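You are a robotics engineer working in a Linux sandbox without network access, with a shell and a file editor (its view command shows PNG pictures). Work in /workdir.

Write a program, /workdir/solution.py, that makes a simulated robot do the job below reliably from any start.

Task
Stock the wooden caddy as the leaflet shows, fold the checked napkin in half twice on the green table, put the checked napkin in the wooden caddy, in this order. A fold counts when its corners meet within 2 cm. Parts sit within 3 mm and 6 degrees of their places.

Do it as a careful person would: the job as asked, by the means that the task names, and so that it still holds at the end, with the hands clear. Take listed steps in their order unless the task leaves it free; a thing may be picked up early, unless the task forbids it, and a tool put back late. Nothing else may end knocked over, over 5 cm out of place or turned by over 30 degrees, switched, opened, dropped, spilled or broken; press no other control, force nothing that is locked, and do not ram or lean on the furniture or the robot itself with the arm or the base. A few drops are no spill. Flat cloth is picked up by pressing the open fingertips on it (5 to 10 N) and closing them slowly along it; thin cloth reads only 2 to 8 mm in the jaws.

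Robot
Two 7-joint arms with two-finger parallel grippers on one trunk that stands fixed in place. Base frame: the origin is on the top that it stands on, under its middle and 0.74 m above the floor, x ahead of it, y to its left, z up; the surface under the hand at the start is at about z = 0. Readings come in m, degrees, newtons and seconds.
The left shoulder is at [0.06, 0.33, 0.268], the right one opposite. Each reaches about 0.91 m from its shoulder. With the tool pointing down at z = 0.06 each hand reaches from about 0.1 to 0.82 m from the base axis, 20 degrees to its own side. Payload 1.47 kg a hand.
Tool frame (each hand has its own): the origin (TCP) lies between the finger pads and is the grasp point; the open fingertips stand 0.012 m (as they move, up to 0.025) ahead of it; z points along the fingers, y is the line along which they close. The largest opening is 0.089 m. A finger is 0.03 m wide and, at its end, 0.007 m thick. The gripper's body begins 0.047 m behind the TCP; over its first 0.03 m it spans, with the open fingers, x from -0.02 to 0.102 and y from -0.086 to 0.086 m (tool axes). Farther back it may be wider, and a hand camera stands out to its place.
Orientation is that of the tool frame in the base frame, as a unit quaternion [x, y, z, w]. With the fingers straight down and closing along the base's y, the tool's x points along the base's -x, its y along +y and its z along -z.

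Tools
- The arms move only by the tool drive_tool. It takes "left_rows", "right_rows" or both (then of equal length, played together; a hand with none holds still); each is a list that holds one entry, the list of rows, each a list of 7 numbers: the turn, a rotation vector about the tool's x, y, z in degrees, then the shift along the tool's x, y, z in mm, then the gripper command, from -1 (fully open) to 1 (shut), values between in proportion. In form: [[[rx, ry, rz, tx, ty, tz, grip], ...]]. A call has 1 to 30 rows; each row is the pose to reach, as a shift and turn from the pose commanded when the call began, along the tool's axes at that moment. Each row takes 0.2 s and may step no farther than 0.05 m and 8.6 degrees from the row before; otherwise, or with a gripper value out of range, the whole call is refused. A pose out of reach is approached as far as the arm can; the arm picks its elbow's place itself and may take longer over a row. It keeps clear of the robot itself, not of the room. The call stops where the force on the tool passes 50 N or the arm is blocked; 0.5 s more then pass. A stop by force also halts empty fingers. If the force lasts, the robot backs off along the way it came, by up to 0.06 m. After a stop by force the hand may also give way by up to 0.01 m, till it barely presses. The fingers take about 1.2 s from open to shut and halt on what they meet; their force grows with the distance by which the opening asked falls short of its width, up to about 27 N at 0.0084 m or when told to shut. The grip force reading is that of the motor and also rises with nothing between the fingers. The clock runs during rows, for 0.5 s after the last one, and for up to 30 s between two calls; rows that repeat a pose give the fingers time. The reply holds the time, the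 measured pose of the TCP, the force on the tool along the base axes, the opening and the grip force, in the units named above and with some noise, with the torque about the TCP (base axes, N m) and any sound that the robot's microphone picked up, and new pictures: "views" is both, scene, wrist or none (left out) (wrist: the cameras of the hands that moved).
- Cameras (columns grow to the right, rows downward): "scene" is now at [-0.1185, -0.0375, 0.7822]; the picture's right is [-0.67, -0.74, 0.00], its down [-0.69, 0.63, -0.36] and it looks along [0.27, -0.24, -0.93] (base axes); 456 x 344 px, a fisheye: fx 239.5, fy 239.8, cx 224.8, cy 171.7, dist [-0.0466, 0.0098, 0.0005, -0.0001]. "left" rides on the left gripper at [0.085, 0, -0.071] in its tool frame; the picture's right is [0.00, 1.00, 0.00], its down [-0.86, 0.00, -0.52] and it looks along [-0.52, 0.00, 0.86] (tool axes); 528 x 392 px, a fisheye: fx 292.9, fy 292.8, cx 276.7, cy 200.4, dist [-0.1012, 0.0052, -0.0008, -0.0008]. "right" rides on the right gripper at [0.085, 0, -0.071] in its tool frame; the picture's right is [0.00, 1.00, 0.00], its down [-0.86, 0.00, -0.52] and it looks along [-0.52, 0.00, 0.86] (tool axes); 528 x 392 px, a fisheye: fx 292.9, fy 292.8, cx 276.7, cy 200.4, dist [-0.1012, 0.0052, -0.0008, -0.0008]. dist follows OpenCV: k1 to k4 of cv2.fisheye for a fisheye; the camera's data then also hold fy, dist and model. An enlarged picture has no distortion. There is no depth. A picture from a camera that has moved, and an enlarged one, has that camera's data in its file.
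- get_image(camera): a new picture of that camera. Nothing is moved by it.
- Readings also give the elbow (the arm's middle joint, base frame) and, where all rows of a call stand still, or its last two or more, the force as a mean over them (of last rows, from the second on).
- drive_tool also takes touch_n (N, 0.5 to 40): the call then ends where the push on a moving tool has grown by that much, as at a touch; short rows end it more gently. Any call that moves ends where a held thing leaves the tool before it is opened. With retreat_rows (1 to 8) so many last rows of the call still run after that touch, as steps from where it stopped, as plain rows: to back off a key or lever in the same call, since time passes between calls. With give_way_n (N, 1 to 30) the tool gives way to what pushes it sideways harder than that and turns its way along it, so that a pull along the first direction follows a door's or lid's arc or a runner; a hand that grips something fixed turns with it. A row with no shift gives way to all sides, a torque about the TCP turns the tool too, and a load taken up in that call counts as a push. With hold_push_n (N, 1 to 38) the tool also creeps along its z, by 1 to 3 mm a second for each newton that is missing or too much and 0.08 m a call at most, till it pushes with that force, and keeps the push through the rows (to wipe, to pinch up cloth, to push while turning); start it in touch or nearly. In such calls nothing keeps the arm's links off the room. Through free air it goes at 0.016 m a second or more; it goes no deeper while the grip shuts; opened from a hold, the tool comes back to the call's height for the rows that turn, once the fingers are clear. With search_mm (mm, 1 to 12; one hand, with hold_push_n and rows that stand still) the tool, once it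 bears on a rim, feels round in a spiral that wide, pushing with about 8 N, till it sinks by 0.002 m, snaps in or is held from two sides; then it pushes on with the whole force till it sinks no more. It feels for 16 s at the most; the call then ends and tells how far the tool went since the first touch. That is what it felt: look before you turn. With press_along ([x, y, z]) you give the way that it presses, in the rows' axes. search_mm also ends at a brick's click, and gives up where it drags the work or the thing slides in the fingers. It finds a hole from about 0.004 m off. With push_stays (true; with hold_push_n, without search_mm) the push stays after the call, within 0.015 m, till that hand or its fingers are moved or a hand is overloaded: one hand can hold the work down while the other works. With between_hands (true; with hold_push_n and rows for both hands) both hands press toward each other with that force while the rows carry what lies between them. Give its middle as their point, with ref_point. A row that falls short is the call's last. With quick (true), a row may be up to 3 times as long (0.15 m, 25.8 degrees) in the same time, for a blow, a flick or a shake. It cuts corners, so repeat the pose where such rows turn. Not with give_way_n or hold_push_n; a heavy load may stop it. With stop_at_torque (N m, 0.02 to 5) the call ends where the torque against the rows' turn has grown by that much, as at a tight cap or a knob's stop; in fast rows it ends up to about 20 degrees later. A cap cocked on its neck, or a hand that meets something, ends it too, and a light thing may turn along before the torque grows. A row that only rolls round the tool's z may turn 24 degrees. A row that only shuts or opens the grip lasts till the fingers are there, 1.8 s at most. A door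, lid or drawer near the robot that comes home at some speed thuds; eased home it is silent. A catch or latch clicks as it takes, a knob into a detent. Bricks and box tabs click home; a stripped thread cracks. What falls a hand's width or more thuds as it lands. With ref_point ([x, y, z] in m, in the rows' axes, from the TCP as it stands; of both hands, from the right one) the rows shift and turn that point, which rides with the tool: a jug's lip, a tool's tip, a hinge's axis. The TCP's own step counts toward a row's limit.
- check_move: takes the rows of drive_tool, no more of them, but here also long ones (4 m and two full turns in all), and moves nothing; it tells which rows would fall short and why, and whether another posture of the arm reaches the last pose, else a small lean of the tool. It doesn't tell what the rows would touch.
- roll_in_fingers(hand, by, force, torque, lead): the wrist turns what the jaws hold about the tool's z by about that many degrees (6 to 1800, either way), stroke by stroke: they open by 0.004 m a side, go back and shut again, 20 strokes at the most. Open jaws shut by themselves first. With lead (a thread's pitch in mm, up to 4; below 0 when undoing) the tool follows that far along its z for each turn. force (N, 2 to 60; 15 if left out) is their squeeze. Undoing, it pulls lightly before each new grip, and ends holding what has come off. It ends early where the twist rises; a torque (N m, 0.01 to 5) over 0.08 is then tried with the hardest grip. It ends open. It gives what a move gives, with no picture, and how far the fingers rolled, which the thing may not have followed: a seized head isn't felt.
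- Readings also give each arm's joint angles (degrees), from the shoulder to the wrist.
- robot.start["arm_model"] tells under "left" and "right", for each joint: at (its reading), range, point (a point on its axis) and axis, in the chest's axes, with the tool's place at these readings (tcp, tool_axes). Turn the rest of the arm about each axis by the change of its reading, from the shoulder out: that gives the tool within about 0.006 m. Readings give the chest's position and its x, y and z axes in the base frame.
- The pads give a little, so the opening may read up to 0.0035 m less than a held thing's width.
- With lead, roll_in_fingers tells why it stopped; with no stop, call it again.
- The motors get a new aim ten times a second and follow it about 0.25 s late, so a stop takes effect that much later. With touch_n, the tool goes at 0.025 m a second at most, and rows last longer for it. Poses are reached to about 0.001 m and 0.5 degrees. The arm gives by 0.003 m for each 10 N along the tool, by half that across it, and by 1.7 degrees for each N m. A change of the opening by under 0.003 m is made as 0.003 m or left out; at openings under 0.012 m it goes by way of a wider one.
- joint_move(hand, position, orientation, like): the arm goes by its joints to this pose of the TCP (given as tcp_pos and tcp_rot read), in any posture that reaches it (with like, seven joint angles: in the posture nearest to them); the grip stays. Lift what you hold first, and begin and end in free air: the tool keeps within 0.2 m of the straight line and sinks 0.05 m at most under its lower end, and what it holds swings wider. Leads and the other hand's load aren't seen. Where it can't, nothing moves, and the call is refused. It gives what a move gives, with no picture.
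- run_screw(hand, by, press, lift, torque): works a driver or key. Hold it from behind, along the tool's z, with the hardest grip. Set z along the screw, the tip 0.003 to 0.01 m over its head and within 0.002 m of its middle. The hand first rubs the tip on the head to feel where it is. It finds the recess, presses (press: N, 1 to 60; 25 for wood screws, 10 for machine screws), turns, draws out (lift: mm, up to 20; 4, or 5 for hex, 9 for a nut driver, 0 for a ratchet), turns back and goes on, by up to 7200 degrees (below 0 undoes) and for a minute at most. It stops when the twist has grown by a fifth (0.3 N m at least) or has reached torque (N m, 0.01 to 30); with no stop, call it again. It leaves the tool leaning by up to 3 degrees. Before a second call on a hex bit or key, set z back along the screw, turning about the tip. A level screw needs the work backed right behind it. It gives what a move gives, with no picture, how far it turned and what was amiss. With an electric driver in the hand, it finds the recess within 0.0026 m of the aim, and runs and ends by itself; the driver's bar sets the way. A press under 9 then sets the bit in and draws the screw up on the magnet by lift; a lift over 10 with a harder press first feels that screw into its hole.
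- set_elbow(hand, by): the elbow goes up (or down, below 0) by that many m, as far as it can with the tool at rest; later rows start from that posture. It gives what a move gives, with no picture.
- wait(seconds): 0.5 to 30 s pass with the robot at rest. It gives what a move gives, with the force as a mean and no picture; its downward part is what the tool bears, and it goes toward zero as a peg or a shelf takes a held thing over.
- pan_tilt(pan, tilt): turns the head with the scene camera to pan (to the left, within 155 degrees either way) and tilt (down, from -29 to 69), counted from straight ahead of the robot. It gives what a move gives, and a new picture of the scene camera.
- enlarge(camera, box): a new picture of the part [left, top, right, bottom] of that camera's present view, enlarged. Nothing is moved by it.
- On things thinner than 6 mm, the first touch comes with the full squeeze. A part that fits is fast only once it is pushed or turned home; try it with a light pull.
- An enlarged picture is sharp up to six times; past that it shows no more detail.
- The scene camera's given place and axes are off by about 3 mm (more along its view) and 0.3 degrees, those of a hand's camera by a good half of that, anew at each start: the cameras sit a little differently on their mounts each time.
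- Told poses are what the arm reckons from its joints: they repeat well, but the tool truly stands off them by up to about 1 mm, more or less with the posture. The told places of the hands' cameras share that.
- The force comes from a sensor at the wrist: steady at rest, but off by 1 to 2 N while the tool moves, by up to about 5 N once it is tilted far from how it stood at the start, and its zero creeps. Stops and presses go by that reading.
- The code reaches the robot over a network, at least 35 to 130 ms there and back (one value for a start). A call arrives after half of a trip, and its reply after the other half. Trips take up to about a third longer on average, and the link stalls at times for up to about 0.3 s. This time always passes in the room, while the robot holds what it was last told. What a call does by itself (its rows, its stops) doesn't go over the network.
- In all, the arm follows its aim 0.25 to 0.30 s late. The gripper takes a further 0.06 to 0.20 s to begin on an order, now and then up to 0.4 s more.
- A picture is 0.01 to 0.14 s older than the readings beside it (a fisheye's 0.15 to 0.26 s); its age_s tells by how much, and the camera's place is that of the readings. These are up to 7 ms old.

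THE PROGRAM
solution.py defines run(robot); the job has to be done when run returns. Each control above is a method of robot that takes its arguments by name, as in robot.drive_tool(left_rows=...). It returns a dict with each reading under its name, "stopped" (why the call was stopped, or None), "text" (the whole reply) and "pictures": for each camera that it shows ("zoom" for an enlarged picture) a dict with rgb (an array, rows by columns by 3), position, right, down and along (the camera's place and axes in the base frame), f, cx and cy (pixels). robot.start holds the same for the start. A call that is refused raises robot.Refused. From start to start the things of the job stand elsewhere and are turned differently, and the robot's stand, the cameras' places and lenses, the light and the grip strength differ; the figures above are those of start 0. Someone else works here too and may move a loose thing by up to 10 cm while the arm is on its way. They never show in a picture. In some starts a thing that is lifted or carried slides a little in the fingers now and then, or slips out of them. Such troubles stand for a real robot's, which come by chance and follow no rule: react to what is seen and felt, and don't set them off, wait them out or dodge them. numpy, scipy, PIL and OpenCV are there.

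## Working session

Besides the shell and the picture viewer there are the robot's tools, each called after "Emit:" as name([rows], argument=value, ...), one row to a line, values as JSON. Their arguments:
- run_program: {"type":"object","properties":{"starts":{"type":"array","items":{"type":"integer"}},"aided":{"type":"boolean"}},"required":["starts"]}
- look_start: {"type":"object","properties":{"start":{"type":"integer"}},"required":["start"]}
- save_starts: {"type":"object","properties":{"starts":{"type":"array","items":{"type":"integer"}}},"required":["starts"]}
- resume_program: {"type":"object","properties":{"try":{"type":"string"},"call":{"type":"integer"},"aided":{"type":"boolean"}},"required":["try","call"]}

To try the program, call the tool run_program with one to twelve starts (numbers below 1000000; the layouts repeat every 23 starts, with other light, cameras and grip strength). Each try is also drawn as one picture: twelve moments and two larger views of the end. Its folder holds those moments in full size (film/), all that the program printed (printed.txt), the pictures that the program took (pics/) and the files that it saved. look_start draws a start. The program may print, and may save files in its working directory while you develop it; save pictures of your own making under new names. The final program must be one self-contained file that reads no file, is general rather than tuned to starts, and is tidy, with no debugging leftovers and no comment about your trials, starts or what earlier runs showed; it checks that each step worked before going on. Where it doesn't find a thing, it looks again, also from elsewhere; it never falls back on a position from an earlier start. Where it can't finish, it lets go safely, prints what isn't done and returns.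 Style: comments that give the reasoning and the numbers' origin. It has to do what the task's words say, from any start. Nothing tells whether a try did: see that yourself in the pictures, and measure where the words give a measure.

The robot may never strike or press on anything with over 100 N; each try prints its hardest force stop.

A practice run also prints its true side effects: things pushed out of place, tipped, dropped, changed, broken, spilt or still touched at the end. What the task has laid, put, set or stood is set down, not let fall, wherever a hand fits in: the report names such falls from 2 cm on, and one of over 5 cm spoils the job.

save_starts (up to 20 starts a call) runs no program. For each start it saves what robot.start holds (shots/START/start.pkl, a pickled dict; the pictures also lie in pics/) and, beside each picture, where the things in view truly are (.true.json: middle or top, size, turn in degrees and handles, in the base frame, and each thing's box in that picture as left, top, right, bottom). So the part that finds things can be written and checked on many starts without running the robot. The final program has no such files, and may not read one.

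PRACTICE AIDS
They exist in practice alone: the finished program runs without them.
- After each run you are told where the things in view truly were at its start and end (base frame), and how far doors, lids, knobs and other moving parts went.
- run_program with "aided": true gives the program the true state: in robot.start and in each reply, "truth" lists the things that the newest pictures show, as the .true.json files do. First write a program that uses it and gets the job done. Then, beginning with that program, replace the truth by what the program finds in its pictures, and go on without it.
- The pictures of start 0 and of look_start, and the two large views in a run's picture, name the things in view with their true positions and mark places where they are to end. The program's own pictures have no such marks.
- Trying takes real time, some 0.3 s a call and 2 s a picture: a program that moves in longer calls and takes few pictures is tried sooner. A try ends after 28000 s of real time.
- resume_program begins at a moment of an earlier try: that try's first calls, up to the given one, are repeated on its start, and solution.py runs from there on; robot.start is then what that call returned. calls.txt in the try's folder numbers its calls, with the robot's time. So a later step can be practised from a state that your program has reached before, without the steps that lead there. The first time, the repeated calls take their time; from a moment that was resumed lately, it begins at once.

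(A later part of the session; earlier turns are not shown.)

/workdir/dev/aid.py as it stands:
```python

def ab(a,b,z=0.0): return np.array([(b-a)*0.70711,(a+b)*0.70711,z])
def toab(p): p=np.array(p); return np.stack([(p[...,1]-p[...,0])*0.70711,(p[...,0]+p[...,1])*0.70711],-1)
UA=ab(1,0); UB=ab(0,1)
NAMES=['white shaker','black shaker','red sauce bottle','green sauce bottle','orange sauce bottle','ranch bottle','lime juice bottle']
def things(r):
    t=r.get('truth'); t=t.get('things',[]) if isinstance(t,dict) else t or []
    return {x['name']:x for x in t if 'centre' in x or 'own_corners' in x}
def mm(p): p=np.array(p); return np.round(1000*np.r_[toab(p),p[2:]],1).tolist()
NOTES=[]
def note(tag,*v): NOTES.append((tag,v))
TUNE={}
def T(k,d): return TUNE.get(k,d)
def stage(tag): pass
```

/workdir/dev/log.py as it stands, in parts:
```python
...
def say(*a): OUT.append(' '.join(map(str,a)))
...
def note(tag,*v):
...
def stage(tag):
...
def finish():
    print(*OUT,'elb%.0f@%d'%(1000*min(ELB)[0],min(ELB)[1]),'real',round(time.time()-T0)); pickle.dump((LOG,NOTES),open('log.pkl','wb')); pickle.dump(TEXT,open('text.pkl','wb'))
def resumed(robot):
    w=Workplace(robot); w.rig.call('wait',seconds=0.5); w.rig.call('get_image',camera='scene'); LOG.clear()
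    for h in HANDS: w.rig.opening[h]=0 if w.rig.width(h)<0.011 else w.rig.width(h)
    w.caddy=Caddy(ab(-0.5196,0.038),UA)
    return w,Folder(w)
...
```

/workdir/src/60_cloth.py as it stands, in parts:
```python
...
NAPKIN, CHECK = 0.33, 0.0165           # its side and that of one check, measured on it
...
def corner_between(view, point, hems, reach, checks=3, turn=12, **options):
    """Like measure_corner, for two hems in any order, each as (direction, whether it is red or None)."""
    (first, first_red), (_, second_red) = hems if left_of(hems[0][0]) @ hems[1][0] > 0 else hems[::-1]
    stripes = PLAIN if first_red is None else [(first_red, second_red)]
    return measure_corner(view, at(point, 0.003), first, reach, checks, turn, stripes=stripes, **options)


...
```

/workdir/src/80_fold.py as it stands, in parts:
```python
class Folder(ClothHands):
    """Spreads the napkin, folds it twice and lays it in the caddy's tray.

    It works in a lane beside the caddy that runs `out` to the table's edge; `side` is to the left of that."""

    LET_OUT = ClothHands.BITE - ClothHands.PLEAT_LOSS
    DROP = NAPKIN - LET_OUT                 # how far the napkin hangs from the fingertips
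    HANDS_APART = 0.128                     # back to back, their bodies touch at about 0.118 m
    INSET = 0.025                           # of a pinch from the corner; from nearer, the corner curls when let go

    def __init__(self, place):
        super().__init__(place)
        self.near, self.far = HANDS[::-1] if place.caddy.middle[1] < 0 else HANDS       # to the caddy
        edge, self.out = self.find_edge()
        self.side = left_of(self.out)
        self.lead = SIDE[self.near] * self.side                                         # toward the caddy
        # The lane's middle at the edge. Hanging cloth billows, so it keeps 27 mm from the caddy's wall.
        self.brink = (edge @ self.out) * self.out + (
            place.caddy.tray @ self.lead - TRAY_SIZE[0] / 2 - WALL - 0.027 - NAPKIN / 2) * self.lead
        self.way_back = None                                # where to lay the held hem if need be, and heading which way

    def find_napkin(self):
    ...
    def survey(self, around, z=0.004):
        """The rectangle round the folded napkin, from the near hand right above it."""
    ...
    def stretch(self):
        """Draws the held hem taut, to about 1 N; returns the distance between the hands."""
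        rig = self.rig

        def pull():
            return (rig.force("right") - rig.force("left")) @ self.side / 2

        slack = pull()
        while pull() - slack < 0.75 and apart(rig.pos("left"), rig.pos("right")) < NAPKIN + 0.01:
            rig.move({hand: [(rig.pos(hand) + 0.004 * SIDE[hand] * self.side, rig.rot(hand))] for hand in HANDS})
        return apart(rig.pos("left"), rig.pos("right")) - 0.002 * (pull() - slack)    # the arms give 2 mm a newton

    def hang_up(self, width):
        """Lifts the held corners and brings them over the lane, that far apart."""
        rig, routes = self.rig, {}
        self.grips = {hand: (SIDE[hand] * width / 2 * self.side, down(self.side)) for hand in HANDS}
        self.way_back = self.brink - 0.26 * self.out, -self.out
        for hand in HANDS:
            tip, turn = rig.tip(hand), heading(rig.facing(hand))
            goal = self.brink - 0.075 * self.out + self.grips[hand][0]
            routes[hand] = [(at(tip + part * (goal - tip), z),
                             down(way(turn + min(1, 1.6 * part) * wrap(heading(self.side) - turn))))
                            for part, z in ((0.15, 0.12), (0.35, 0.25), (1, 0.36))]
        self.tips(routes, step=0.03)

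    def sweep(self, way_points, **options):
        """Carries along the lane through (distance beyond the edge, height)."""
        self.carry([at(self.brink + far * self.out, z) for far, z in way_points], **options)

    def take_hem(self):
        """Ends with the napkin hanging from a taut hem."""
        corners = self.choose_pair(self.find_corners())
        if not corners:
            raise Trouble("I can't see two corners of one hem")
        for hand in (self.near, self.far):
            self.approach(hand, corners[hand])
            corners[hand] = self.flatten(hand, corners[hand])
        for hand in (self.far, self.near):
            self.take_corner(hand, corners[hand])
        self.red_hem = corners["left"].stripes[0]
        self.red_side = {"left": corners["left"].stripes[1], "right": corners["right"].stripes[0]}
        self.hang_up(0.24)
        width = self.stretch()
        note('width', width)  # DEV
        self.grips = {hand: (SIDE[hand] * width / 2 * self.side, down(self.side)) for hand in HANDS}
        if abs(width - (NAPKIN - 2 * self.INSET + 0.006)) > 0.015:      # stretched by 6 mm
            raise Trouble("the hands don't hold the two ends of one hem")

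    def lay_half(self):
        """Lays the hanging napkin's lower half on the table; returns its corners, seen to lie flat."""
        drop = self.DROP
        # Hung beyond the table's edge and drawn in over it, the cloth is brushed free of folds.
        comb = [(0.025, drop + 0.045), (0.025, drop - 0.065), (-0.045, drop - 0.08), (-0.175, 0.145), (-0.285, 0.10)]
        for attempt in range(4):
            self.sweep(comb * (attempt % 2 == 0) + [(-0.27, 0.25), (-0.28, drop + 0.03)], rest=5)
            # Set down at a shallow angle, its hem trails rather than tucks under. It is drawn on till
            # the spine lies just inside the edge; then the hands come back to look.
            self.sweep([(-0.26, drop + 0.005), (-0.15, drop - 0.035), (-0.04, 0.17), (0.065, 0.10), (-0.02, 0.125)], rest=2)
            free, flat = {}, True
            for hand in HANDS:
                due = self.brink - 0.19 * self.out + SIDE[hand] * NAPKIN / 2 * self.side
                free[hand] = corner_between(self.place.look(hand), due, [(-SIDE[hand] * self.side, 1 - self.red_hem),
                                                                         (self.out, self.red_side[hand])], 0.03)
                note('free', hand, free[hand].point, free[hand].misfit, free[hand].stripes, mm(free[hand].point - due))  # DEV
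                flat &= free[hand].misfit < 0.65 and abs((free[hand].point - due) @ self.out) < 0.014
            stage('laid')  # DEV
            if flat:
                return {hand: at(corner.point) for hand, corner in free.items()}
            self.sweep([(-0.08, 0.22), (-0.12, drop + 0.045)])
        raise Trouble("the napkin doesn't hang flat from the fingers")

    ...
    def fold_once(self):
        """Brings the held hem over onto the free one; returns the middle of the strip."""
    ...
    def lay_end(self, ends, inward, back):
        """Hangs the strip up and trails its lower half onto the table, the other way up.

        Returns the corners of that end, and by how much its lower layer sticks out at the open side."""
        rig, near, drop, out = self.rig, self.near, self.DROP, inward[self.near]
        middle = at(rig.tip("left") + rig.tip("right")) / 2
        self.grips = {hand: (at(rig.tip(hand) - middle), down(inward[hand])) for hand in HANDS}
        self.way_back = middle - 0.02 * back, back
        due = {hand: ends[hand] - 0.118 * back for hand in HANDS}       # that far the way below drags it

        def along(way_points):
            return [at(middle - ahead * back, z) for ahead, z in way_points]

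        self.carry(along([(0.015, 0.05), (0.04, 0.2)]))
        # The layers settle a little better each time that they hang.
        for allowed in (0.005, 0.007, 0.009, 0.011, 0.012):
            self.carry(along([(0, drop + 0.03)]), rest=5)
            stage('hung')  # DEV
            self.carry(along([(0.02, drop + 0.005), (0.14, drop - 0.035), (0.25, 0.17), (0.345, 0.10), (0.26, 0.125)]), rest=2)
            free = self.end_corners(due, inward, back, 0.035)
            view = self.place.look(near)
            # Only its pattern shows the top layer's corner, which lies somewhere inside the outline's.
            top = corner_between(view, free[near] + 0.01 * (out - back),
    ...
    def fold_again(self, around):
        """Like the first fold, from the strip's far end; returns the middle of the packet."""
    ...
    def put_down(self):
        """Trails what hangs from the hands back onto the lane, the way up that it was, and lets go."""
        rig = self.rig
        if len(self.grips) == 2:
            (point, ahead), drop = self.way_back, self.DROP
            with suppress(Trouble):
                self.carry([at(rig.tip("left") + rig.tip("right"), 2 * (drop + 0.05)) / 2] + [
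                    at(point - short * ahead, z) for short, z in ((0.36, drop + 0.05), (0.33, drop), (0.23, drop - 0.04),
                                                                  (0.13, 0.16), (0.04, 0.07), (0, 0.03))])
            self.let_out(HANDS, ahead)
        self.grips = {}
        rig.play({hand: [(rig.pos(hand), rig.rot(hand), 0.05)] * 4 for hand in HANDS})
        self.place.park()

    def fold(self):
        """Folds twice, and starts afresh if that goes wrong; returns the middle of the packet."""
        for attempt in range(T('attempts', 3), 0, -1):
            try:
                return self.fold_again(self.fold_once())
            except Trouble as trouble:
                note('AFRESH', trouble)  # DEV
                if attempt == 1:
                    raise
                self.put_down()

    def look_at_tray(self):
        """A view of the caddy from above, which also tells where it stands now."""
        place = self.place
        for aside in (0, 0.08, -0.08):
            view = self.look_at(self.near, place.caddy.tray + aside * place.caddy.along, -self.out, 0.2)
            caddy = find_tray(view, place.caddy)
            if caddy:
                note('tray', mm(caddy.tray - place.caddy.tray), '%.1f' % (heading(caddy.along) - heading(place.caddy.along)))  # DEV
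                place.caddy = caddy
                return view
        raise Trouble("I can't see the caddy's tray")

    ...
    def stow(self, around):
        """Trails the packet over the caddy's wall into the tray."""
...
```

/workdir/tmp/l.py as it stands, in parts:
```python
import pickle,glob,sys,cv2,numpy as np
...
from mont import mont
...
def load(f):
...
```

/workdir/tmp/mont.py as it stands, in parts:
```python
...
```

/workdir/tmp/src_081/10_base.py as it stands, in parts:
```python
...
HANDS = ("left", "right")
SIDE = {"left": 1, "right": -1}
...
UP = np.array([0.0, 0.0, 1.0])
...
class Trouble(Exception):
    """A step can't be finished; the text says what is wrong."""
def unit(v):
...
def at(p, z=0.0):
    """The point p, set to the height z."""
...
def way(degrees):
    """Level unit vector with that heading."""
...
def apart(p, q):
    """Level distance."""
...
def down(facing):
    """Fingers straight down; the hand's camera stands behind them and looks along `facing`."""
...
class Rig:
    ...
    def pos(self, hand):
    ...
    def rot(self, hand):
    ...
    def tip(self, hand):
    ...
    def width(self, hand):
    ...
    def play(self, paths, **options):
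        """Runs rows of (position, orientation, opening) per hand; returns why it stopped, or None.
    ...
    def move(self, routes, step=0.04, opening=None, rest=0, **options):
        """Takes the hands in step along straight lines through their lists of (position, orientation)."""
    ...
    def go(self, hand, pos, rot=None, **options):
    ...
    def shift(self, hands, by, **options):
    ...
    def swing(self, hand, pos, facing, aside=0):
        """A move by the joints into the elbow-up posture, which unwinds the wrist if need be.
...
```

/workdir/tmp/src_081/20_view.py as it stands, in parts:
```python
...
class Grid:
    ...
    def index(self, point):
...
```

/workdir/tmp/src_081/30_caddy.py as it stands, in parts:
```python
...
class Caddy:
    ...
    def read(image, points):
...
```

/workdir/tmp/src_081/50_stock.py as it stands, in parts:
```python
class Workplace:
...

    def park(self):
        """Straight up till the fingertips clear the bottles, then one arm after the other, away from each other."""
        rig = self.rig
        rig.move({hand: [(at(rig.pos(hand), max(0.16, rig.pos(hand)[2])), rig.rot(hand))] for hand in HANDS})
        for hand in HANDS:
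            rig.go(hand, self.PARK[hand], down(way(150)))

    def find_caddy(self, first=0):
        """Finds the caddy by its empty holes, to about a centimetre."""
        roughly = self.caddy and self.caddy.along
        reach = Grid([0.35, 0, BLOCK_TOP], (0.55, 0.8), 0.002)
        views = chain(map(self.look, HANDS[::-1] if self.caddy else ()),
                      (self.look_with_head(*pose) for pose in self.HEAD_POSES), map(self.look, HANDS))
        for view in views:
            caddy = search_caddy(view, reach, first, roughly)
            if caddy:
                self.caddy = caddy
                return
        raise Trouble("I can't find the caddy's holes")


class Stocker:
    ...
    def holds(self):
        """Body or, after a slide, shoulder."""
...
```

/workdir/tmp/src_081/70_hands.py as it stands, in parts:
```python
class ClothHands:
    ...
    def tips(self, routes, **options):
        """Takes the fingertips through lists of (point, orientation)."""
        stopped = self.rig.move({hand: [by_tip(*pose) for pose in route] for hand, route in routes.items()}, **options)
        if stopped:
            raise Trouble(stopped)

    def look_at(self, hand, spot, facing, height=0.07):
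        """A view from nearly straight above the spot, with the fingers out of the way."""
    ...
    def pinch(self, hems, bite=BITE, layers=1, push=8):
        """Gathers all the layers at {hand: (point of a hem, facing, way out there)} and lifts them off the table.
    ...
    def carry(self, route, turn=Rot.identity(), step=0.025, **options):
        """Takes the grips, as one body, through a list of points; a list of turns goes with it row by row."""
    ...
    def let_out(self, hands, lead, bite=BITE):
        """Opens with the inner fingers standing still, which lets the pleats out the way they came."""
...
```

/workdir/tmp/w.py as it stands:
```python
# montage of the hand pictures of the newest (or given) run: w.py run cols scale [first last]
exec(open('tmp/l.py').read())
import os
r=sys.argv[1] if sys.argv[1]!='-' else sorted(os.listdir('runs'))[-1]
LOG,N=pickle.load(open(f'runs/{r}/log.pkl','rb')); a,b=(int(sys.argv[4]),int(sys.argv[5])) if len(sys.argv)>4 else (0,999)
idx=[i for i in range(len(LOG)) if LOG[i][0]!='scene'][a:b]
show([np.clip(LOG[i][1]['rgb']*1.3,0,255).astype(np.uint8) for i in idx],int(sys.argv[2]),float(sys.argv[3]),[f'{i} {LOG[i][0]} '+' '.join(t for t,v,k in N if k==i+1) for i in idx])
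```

View /workdir/runs/082_start100/film.png

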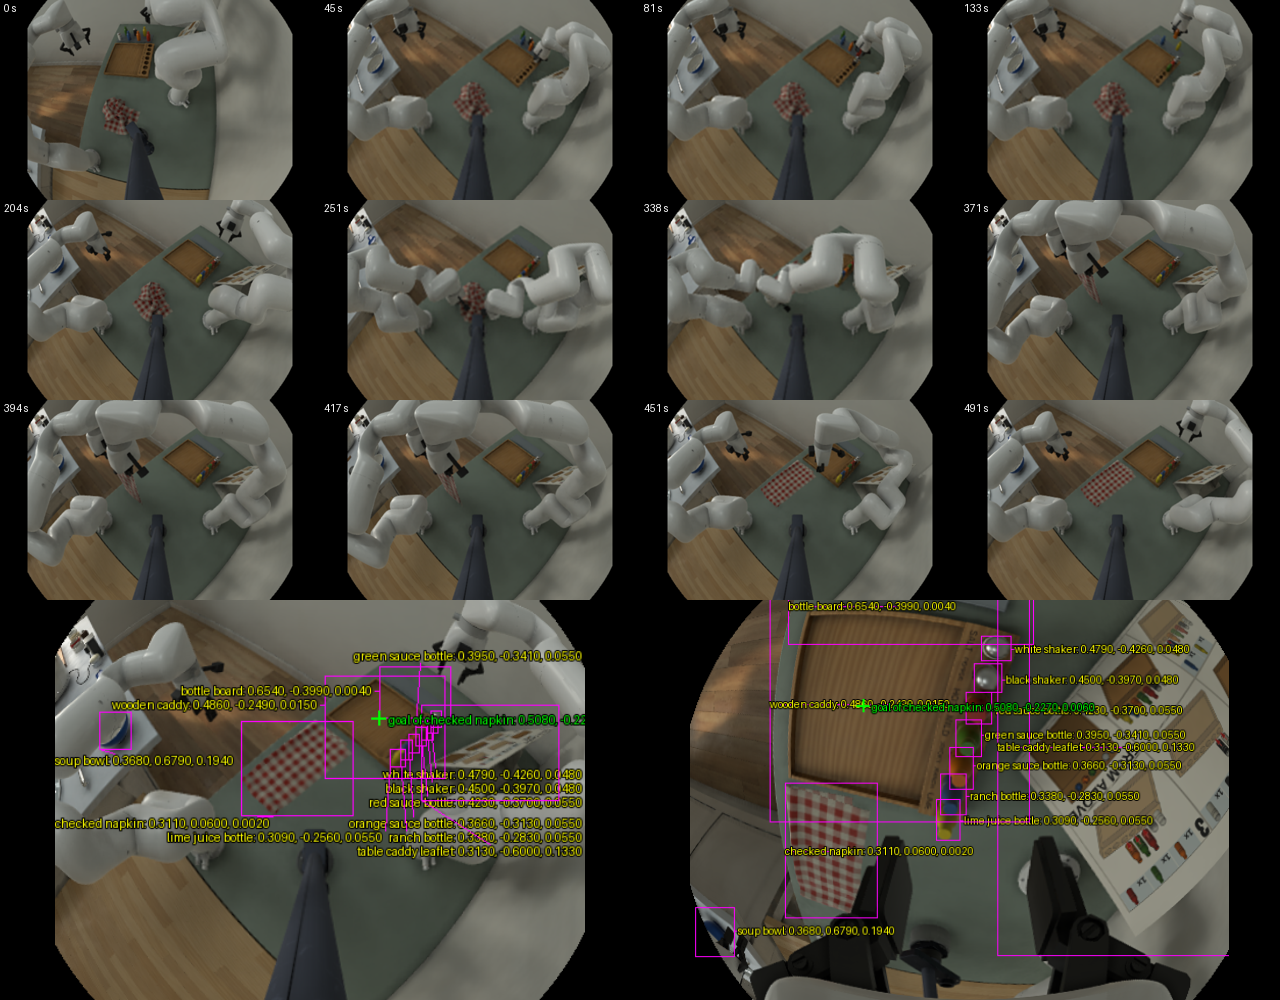

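```bash
cd /workdir && python3 - <<'EOF'
import pickle,re,numpy as np
T=pickle.load(open('runs/082_start100/text.pkl','rb'))
def elb(t):
    e=np.array(eval(re.search(r'right_elbow: (\[.*?\])',t).group(1))); return np.round([(e[1]-e[0])*707,(e[0]+e[1])*707,e[2]*1000])
for i in [128,129,130,131,132,133,134,135,136,137,138,139,140,141,186,190,193,194,195,196,197,198,199,200,201,202,285,287,290,291,292,295,300,301,302]:
    tool,kw,n,text,H=T[i-1]
    try: print(i,tool,[round(x) for x in H['right'][0]],H['right'][1],elb(text))
    except Exception as e: pass
EOF
python3 tmp/w.py 082_start100 5 0.7 52 82
```

```text
128 drive_tool [-776, 101, 141] [-1.0, 26.2, -16.2, 97.8, 8.4, 57.0, -155.1] [-411.  -81.  509.]
129 drive_tool [-775, 101, 63] [-2.5, 32.8, -13.9, 101.2, 10.2, 47.2, -156.2] [-433.  -64.  487.]
130 drive_tool [-775, 101, 64] [-2.5, 32.8, -13.9, 101.2, 10.1, 47.1, -156.1] [-433.  -64.  487.]
131 drive_tool [-775, 100, 205] [-0.6, 22.5, -17.0, 92.4, 6.9, 66.1, -154.2] [-399.  -91.  519.]
132 drive_tool [-776, 101, 205] [-0.7, 22.7, -17.0, 92.0, 7.0, 66.2, -154.2] [-400.  -91.  519.]
133 drive_tool [-401, 37, 205] [14.9, -42.9, 0.9, 156.5, 1.0, 66.3, -119.8] [-194. -329.  519.]
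135 drive_tool [-402, 36, 141] [15.2, -37.8, 0.8, 164.8, 0.6, 52.6, -119.4] [-207. -311.  532.]
136 drive_tool [-402, 36, 134] [15.2, -36.2, 0.6, 165.0, 0.7, 51.3, -119.6] [-211. -304.  535.]
137 drive_tool [-403, 37, 91] [15.3, -28.6, 1.0, 168.6, 0.1, 40.1, -118.3] [-228. -272.  550.]
138 drive_tool [-403, 37, 91] [15.3, -28.6, 1.0, 168.6, 0.1, 40.1, -118.3] [-228. -272.  550.]
139 drive_tool [-403, 37, 160] [15.8, -39.3, 0.4, 162.3, -0.1, 56.9, -118.2] [-204. -318.  528.]
140 drive_tool [-452, 37, 205] [12.8, -35.5, -5.0, 152.2, -3.3, 63.6, -124.7] [-211. -302.  537.]
186 drive_tool [-330, 105, 353] [48.0, -34.6, -9.2, 126.9, -5.2, 87.5, 85.4] [-290. -314.  539.]
193 drive_tool [-327, 198, 114] [48.3, -4.7, -10.8, 142.6, -1.5, 41.9, 82.1] [-284. -163.  564.]
195 drive_tool [-181, 272, 196] [58.1, 2.6, -1.6, 119.4, 0.2, 58.1, 11.1] [-262. -127.  558.]
196 joint_move [-181, 272, 196] [58.1, 2.6, -1.6, 119.5, 0.2, 58.1, 11.2] [-262. -127.  558.]
197 drive_tool [-181, 262, 195] [58.2, 0.9, -1.4, 121.6, 0.2, 57.6, 10.9] [-264. -135.  560.]
199 joint_move [-96, 196, 200] [93.3, -6.8, -22.8, 128.8, -3.0, 57.5, -154.0] [-280. -167.  565.]
200 drive_tool [-38, 186, 95] [101.7, 7.9, -24.6, 132.3, 5.1, 40.6, -152.5] [-215. -124.  552.]
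285 drive_tool [-153, 204, 140] [148.6, -29.8, -82.3, 134.3, -36.1, 56.2, -136.8] [-399. -107.  526.]
287 drive_tool [-43, 202, 55] [48.8, 15.8, 26.6, 131.0, -11.7, 35.5, -142.2] [-245.  -68.  537.]
290 drive_tool [-43, 201, 160] [45.5, 2.6, 30.4, 126.1, -1.4, 51.7, -149.6] [-249. -133.  559.]
291 drive_tool [-43, 201, 160] [45.5, 2.6, 30.4, 126.1, -1.4, 51.8, -149.5] [-249. -133.  559.]
292 drive_tool [-271, 128, 239] [130.9, -75.0, -53.9, 137.7, -52.8, 100.8, -175.6] [-553. -168.  374.]
295 drive_tool [-274, 127, 240] [131.3, -75.5, -53.5, 137.6, -53.3, 102.2, -175.6] [-554. -166.  371.]
300 joint_move [-376, 263, 170] [66.4, 3.5, -34.2, 123.6, 2.2, 53.6, 84.9] [-281. -124.  558.]
301 drive_tool [-314, 191, 96] [68.4, -4.0, -29.4, 145.3, -2.8, 38.1, 95.2] [-289. -158.  564.]
```

View /workdir/tmp/a.png

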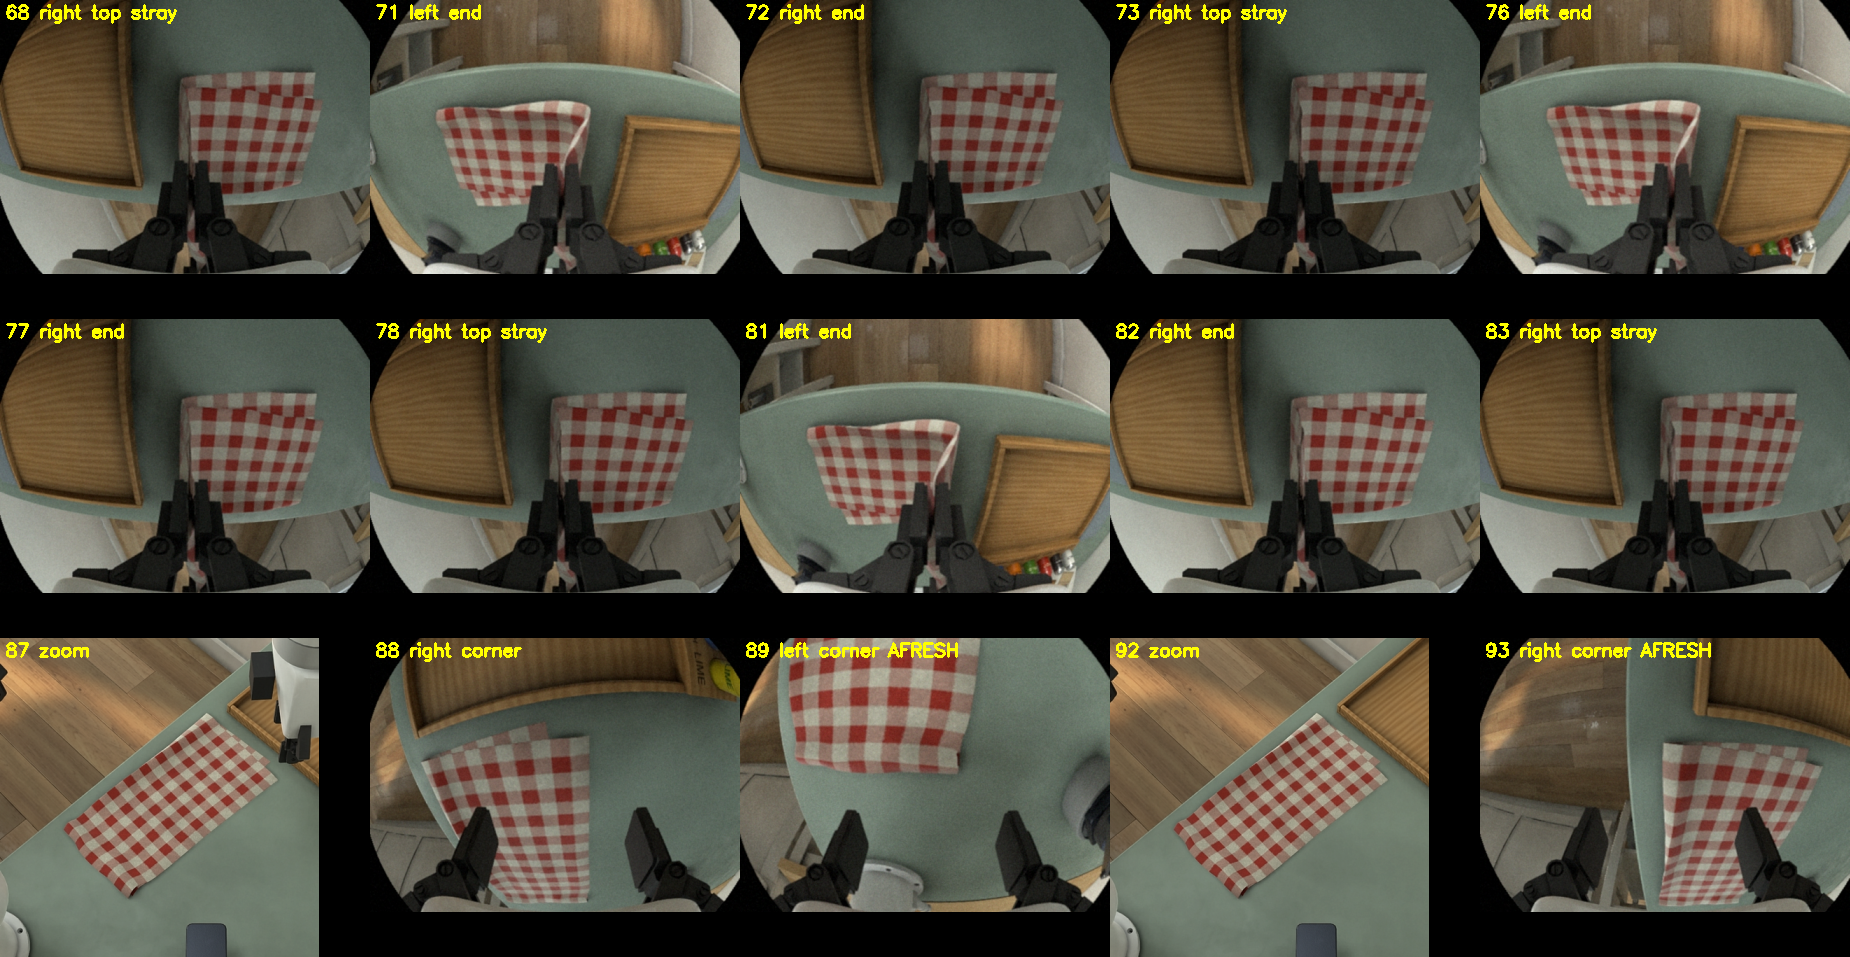

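```bash
cd /workdir && python3 tmp/n.py 082 room,patch 6 0.6
```

```text
(no output)
```

View /workdir/tmp/a.png

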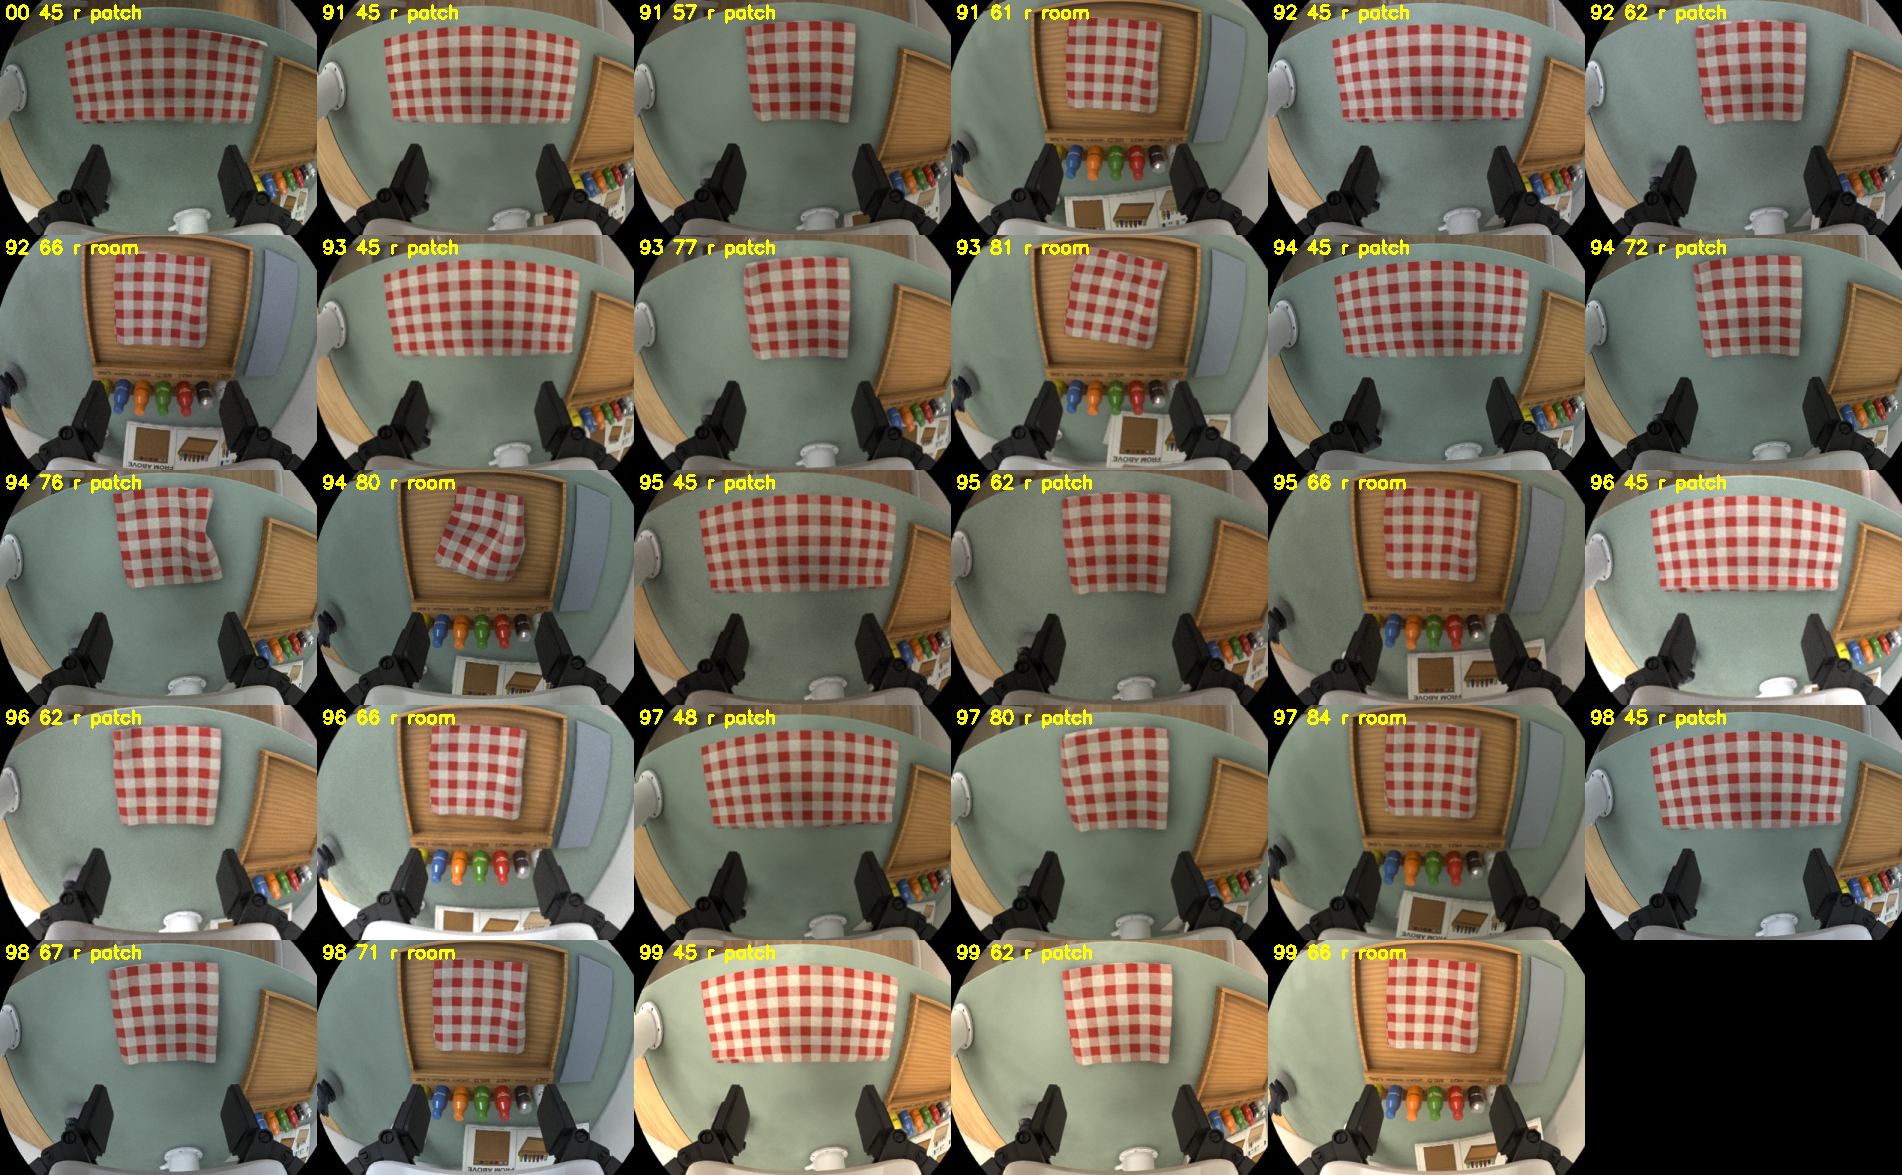

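```bash
cd /workdir && python3 - <<'EOF'
p='src/50_stock.py'; s=open(p).read()
a=s.index("    def park("); b=s.index("    def find_caddy(")
s=s[:a]+'''    def park(self):
        """Up till the fingertips clear the bottles, then by the joints, since the wrists may have to unwind."""
        rig = self.rig
        rig.move({hand: [(at(rig.pos(hand), max(0.22, rig.pos(hand)[2])), rig.rot(hand))] for hand in HANDS})
        if apart(rig.pos("left"), rig.pos("right")) < 0.3:  # too near each other to turn
            first = min(HANDS, key=lambda hand: apart(rig.pos(hand), self.PARK[hand]))
            rig.go(first, self.PARK[first])
        for hand in HANDS:
            rig.swing(hand, self.PARK[hand], way(150))

'''+s[b:]
open(p,'w').write(s)
p='src/80_fold.py'; s=open(p).read()
a=s.index("    def fold(self)"); b=s.index("    def look_at_tray(")
s=s[:a]+'''    def open_out(self, around):
        """Undoes the first fold. Fingers that both stand on the strip gather its top layer alone."""
        rig, out = self.rig, self.out
        rig.swing(self.near, at(around, 0.22), -out)
        strip = self.survey(around)
        for hand in (self.near, self.far):
            along = -SIDE[hand] * self.side
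            corner = strip.outline[np.argmin(strip.outline @ (0.5 * along + out))]
            rig.swing(hand, at(corner + 0.1 * out, 0.19), self.side, 30 * (hand == self.near))
            for depth in (0.011, 0.02, 0.03):
                view = self.look_at(hand, corner + CHECK * (along + out), self.side)
                corner = corner_between(view, corner, [(along, None), (out, None)], 0.02, 2).point
                self.pinch({hand: (corner + 0.03 * along + depth * out, self.side, -out)})
                stage('opening')  # DEV
                if self.holds(hand) and rig.width(hand) < self.ONE_LAYER:
                    break
                rig.shift([hand], 0.02 * UP)
                self.let_out([hand], -out)
            else:
                raise Trouble("I can't open the napkin out again")
        self.hang_up(0.24)
        self.stretch()
        self.put_down()
        stage('opened')  # DEV

    def fold(self):
        """Folds twice, and starts afresh if that goes wrong; returns the middle of the packet."""
        strip = None
        for attempts_left in reversed(range(T('attempts', 4))):
            try:
                if strip is not None:
                    self.open_out(strip)
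                    strip = None
                strip = self.fold_once()
                return self.fold_again(strip)
            except Trouble as trouble:
                note('AFRESH', trouble)  # DEV
                if not attempts_left:
                    raise
                self.put_down()

'''+s[b:]
s=s.replace('''        """Draws the held hem taut, to about 1 N; returns the distance between the hands."""''','''        """Draws the held hem taut, to about 1 N; returns its length between the hands."""''')
s=s.replace('''        return apart(rig.pos("left"), rig.pos("right")) - 0.002 * (pull() - slack)    # the arms give 2 mm a newton
''','''        width = apart(rig.pos("left"), rig.pos("right")) - 0.002 * (pull() - slack)   # the arms give 2 mm a newton
        self.grips = {hand: (SIDE[hand] * width / 2 * self.side, down(self.side)) for hand in HANDS}
        note('width', width)  # DEV
        return width
''')
s=s.replace('''        width = self.stretch()
        note('width', width)  # DEV
        self.grips = {hand: (SIDE[hand] * width / 2 * self.side, down(self.side)) for hand in HANDS}
        if abs(width - (NAPKIN''','''        if abs(self.stretch() - (NAPKIN''')
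open(p,'w').write(s)
EOF
cat > dev/e20.py <<'EOF'
def run(robot):
    try:
        w,f=resumed(robot)
        f.open_out(ab(-0.18,0.27))
        f.stow(f.fold())
    except Trouble as e: say('TROUBLE',e)
    except Exception: say(traceback.format_exc()[-600:])
    finish()
EOF
./mk.sh e20; sed -n 286,292p runs/082_start100/calls.txt | cut -c1-150
```

```text
286 436.6 s drive_tool
287 438.6 s drive_tool
288 439.6 s drive_tool
289 441.0 s drive_tool
290 442.0 s drive_tool
291 444.8 s drive_tool
292 447.2 s drive_tool
```

Emit:
resume_program(try="082_start100", call=289, aided=true)

```text
start 100: the program ran to its end; ended at 644 s after 156 calls; force stops 0; side effects: napkin on the floor; picture: runs/083_start100/film.png
truly, at the start (base frame, m): white shaker middle [0.717, -0.297, 0.048], turned 135.0 degrees; black shaker middle [0.674, -0.419, 0.048], turned 135.0 degrees; red sauce bottle middle [0.552, -0.462, 0.055], turned 135.0 degrees; green sauce bottle middle [0.729, -0.364, 0.055], turned 135.0 degrees; orange sauce bottle middle [0.607, -0.407, 0.055], turned 135.0 degrees; ranch bottle middle [0.662, -0.352, 0.055], turned 135.0 degrees; lime juice bottle middle [0.619, -0.474, 0.055], turned 135.0 degrees; checked napkin middle [0.194, 0.027, 0.014], its own corners [[0.247, 0.031, 0.001], [0.231, -0.055, 0.004], [0.12, -0.092, 0.001], [0.168, 0.155, 0.001]], 35% lying open; green table top [0.214, -0.26, 0.0], turned 135.0 degrees; wooden caddy top [0.508, -0.227, 0.006], turned 135.0 degrees; table caddy leaflet middle [0.309, -0.598, 0.133], turned 115.0 degrees; wooden caddy middle [0.486, -0.249, 0.015], turned 135.0 degrees; bottle board middle [0.654, -0.399, 0.004], turned 135.0 degrees
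truly, at the end (base frame, m): white shaker middle [0.479, -0.426, 0.048], turned 135.0 degrees; black shaker middle [0.45, -0.397, 0.048], turned 135.0 degrees; red sauce bottle middle [0.423, -0.37, 0.055], turned 135.0 degrees; green sauce bottle middle [0.395, -0.341, 0.055], turned 135.0 degrees; orange sauce bottle middle [0.366, -0.313, 0.055], turned 135.0 degrees; ranch bottle middle [0.338, -0.283, 0.055], turned 141.0 degrees; lime juice bottle middle [0.309, -0.256, 0.055], turned 134.0 degrees; checked napkin middle [0.446, 0.177, -0.733], its own corners [[0.381, 0.351, -0.734], [0.356, 0.047, -0.738], [0.583, 0.021, -0.738], [0.596, 0.311, -0.738]], 63% lying open; green table top [0.214, -0.26, 0.0], turned 135.0 degrees; wooden caddy top [0.508, -0.227, 0.006], turned 135.0 degrees; wooden caddy middle [0.486, -0.249, 0.015], turned 135.0 degrees; table caddy leaflet middle [0.309, -0.598, 0.133], turned 115.0 degrees; soup bowl middle [0.368, 0.679, 0.194], turned -135.0 degrees; bottle board middle [0.654, -0.399, 0.004], turned 135.0 degrees
P(346,181 0.88) rw2.3[18,14,-6:0.3] 
 opening@22 11,2 7,-17 | lw3.3[23,7:0.6] 
 opening@31 11,-1 8,-17 | lw3.6[18,15,-1:0.3] 
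 opening@43 13,-4 8,-18 | lw2.3[29,6:0.4] 
 opening@54 12,11 8,-17 | D291 short@63 
 opened@72 -180,124 -179,142 | AFRESH I can't find the napkin AFRESH I can't find the napkin AFRESH I can't find the napkin AFRESH I can't find the napkin TROUBLE I can't find the napkin elb-234@71 real 1436
```

View /workdir/runs/083_start100/film.png

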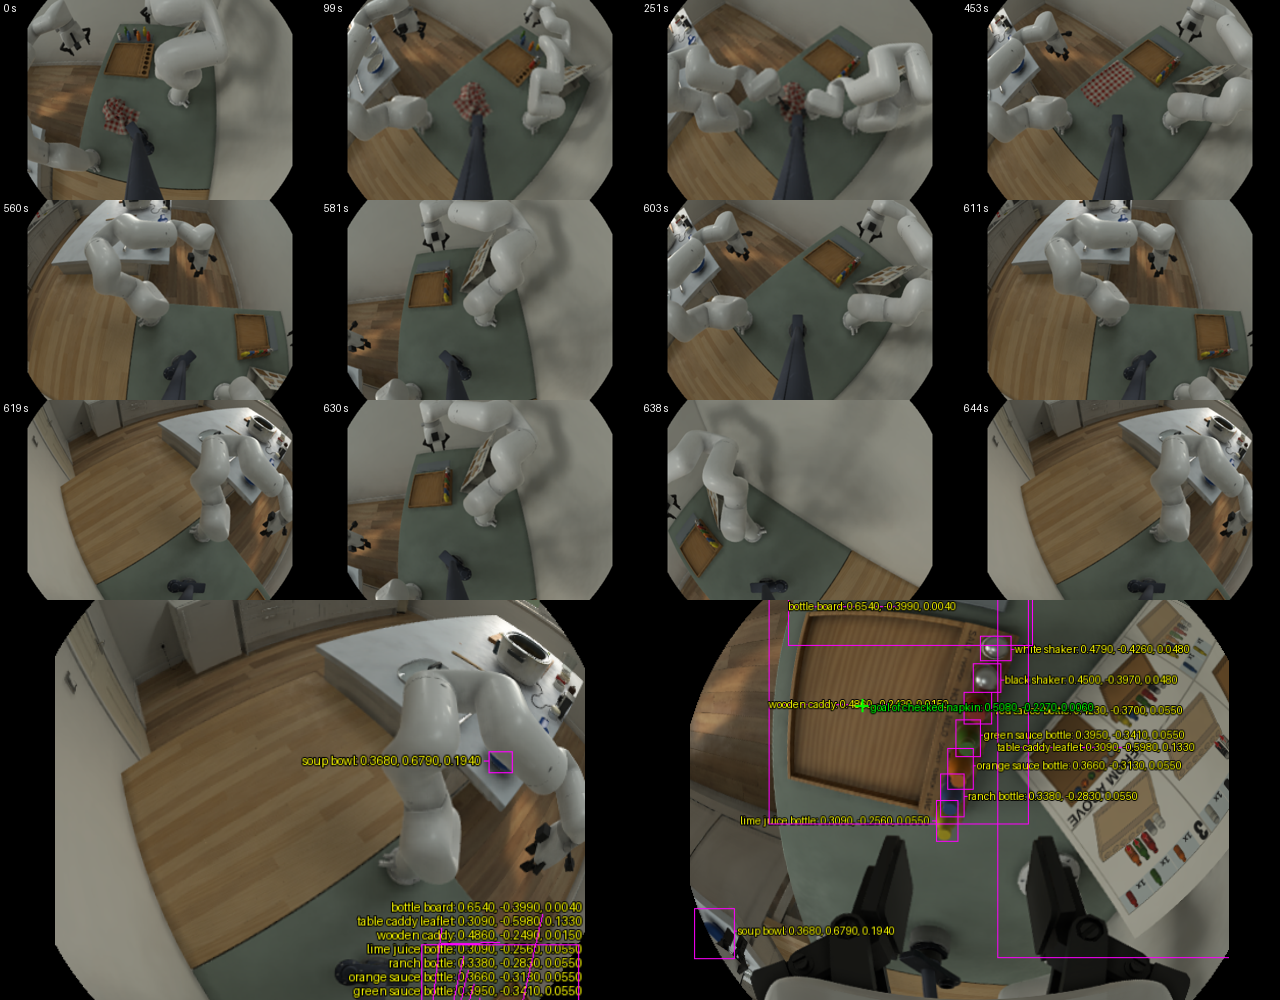

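```bash
cd /workdir && python3 tmp/x.py 083_start100 54 74 | cut -c1-330; python3 - <<'EOF'
exec(open('tmp/l.py').read())
LOG,N=pickle.load(open('runs/083_start100/log.pkl','rb'))
for t,v,k in N:
    if t in('opening','opened'): print(t,[np.round(mm(c)).tolist() for c in v])
EOF
```

```text
54 get_image {'camera': 'scene'} [] l[-25, 263, 32]w2.3 r[-309, 211, 30]w2.3 
55 drive_tool {} [14, 14] l[-62, 310, 385]w2.3 r[-301, 309, 386]w2.3 
56 drive_tool {} [1, 1] l[-58, 309, 385]w2.3 r[-305, 310, 386]w2.3 
57 drive_tool {} [1, 1] l[-54, 310, 384]w2.3 r[-309, 310, 385]w2.3 
58 drive_tool {} [1, 1] l[-50, 309, 384]w2.3 r[-313, 311, 385]w2.3 
59 drive_tool {} [1, 1] l[-46, 310, 384]w2.3 r[-317, 310, 386]w2.3 
60 drive_tool {} [1, 1] l[-42, 309, 384]w2.3 r[-321, 310, 386]w2.3 
61 drive_tool {} [1, 1] l[-37, 309, 384]w2.3 r[-325, 311, 385]w2.3 
62 drive_tool {} [1, 1] l[-34, 309, 385]w2.3 r[-328, 310, 386]w2.3 
63 drive_tool {} [30, 30] l[-34, 434, 373]w2.3 r[-326, 429, 374]w2.3 right hand out of reach, approached as far as the arm can: row 6 (row 6: the arm is stretched; short by 0.008 m and 0.0 degrees)
64 drive_tool {} [1, 1] l[-35, 420, 360]w2.3 r[-326, 415, 359]w2.3 
65 drive_tool {} [7, 7] l[-35, 395, 360]w50.5 r[-327, 390, 359]w50.2 
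66 drive_tool {} [2, 2] l[-35, 394, 420]w50.5 r[-327, 390, 420]w50.2 
67 drive_tool {} [4, 4] l[-35, 394, 420]w50.5 r[-327, 390, 420]w50.2 
68 drive_tool {} [1, 1] l[-35, 394, 420]w50.5 r[-327, 390, 420]w50.2 
69 drive_tool {} [5] l[-43, 467, 240]w50.5 r[-327, 390, 420]w50.2 
70 joint_move {'hand': 'left', 'position': [0.36, 0.3, 0.24], 'l [] l[-42, 467, 240]w50.5 r[-327, 390, 420]w50.2 
71 joint_move {'hand': 'right', 'position': [0.42, -0.36, 0.34], [] l[-42, 467, 240]w50.5 r[-552, 42, 340]w50.2 
72 get_image {'camera': 'scene'} [] l[-42, 467, 240]w50.5 r[-552, 42, 340]w50.2 
73 drive_tool {} [1, 1] l[-42, 467, 240]w50.5 r[-552, 42, 340]w50.2 
74 joint_move {'hand': 'left', 'position': [0.36, 0.3, 0.24], 'l [] l[-42, 467, 240]w50.5 r[-552, 42, 340]w50.2 
opening [[-26.0, 182.0, 1.0], [-347.0, 209.0, 17.0], [-340.0, 192.0, 1.0], [-16.0, 184.0, 1.0]]
opening [[-25.0, 211.0, 1.0], [-349.0, 209.0, 13.0], [-340.0, 192.0, 1.0], [-14.0, 211.0, 1.0]]
opening [[-27.0, 216.0, 1.0], [-348.0, 209.0, 14.0], [-340.0, 192.0, 1.0], [-13.0, 213.0, 1.0]]
opening [[-19.0, 204.0, 1.0], [-349.0, 209.0, 12.0], [-340.0, 192.0, 1.0], [-7.0, 215.0, 1.0]]
opened [[-21.0, 518.0, -734.0], [-218.0, 285.0, -738.0], [-397.0, 427.0, -738.0], [-202.0, 641.0, -738.0]]
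```

```bash
cd /workdir && python3 - <<'EOF'
p='src/70_hands.py'; s=open(p).read()
s=s.replace('''        if stopped:
            raise Trouble(stopped)

    def look_at''','''        if stopped or any(np.linalg.norm(self.rig.tip(hand) - route[-1][0]) > 0.015 for hand, route in routes.items()):
            raise Trouble(stopped or "a hand doesn't reach its place")

    def look_at''')
open(p,'w').write(s)
p='src/80_fold.py'; s=open(p).read()
s=s.replace('''    HANDS_APART =''','''    # Ways along the lane, as (distance beyond the table's edge, height). Hung beyond the edge and
    # drawn in over it, the cloth is brushed free of folds.
    COMB = [(0.025, DROP + 0.045), (0.025, DROP - 0.065), (-0.045, DROP - 0.08), (-0.175, 0.145)]
    HANDS_APART =''',1)
s=s.replace('''        self.way_back = None                                # where to lay the held hem if need be, and heading which way
''','''        self.way_back = None                                # the points through which to lay what hangs back down
''')
s=s.replace('''        self.way_back = self.brink - 0.26 * self.out, -self.out
''','''        self.way_back = self.lane(self.COMB + [(-0.22, 0.06), (-0.235, 0.03)])
''')
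s=s.replace('''    def sweep(self, way_points, **options):
        """Carries along the lane through (distance beyond the edge, height)."""
        self.carry([at(self.brink + far * self.out, z) for far, z in way_points], **options)
''','''    def lane(self, way_points):
        return [at(self.brink + far * self.out, z) for far, z in way_points]
''')
s=s.replace('''        # Hung beyond the table's edge and drawn in over it, the cloth is brushed free of folds.
        comb = [(0.025, drop + 0.045), (0.025, drop - 0.065), (-0.045, drop - 0.08), (-0.175, 0.145), (-0.285, 0.10)]
        for attempt in range(4):
            self.sweep(comb * (attempt % 2 == 0) + [(-0.27, 0.25), (-0.28, drop + 0.03)], rest=5)
''','''        for comb in (self.COMB + [(-0.285, 0.10)], []) * 2:
            self.carry(self.lane(comb + [(-0.27, 0.25), (-0.28, drop + 0.03)]), rest=5)
''')
s=s.replace('''            self.sweep([(-0.26, drop + 0.005), (-0.15, drop - 0.035), (-0.04, 0.17), (0.065, 0.10), (-0.02, 0.125)], rest=2)
''','''            self.carry(self.lane([(-0.26, drop + 0.005), (-0.15, drop - 0.035), (-0.04, 0.17), (0.065, 0.10),
                                  (-0.02, 0.125)]), rest=2)
''')
s=s.replace('''            self.sweep([(-0.08, 0.22), (-0.12, drop + 0.045)])
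''','''            self.carry(self.lane([(-0.08, 0.22), (-0.12, drop + 0.045)]))
''')
s=s.replace('''        self.way_back = middle - 0.02 * back, back
''','')
s=s.replace('''        self.carry(along([(0.015, 0.05), (0.04, 0.2)]))
''','''        self.way_back = along([(0.38, drop + 0.05), (0.35, drop), (0.25, drop - 0.04), (0.15, 0.16), (0.06, 0.07), (0.02, 0.03)])
        self.carry(along([(0.015, 0.05), (0.04, 0.2)]))
''')
a=s.index("        if len(self.grips) == 2:"); b=s.index("        self.grips = {}\n        rig.play(")
s=s[:a]+'''        if len(self.grips) == 2:
            with suppress(Trouble):
                self.carry([at((rig.tip("left") + rig.tip("right")) / 2, self.DROP + 0.045)] + self.way_back)
            self.let_out(HANDS, unit(at(self.way_back[-1] - self.way_back[0])))
'''+s[b:]
s=s.replace("for depth in (0.011, 0.02, 0.03):","for depth in T('depths', (0.03, 0.02, 0.04)):")
open(p,'w').write(s)
EOF
grep -n "sweep" src/*.py; ./mk.sh e20
```

```text
src/70_hands.py:32:        The outer finger starts on the bare table and sweeps the cloth against the inner one, which
```

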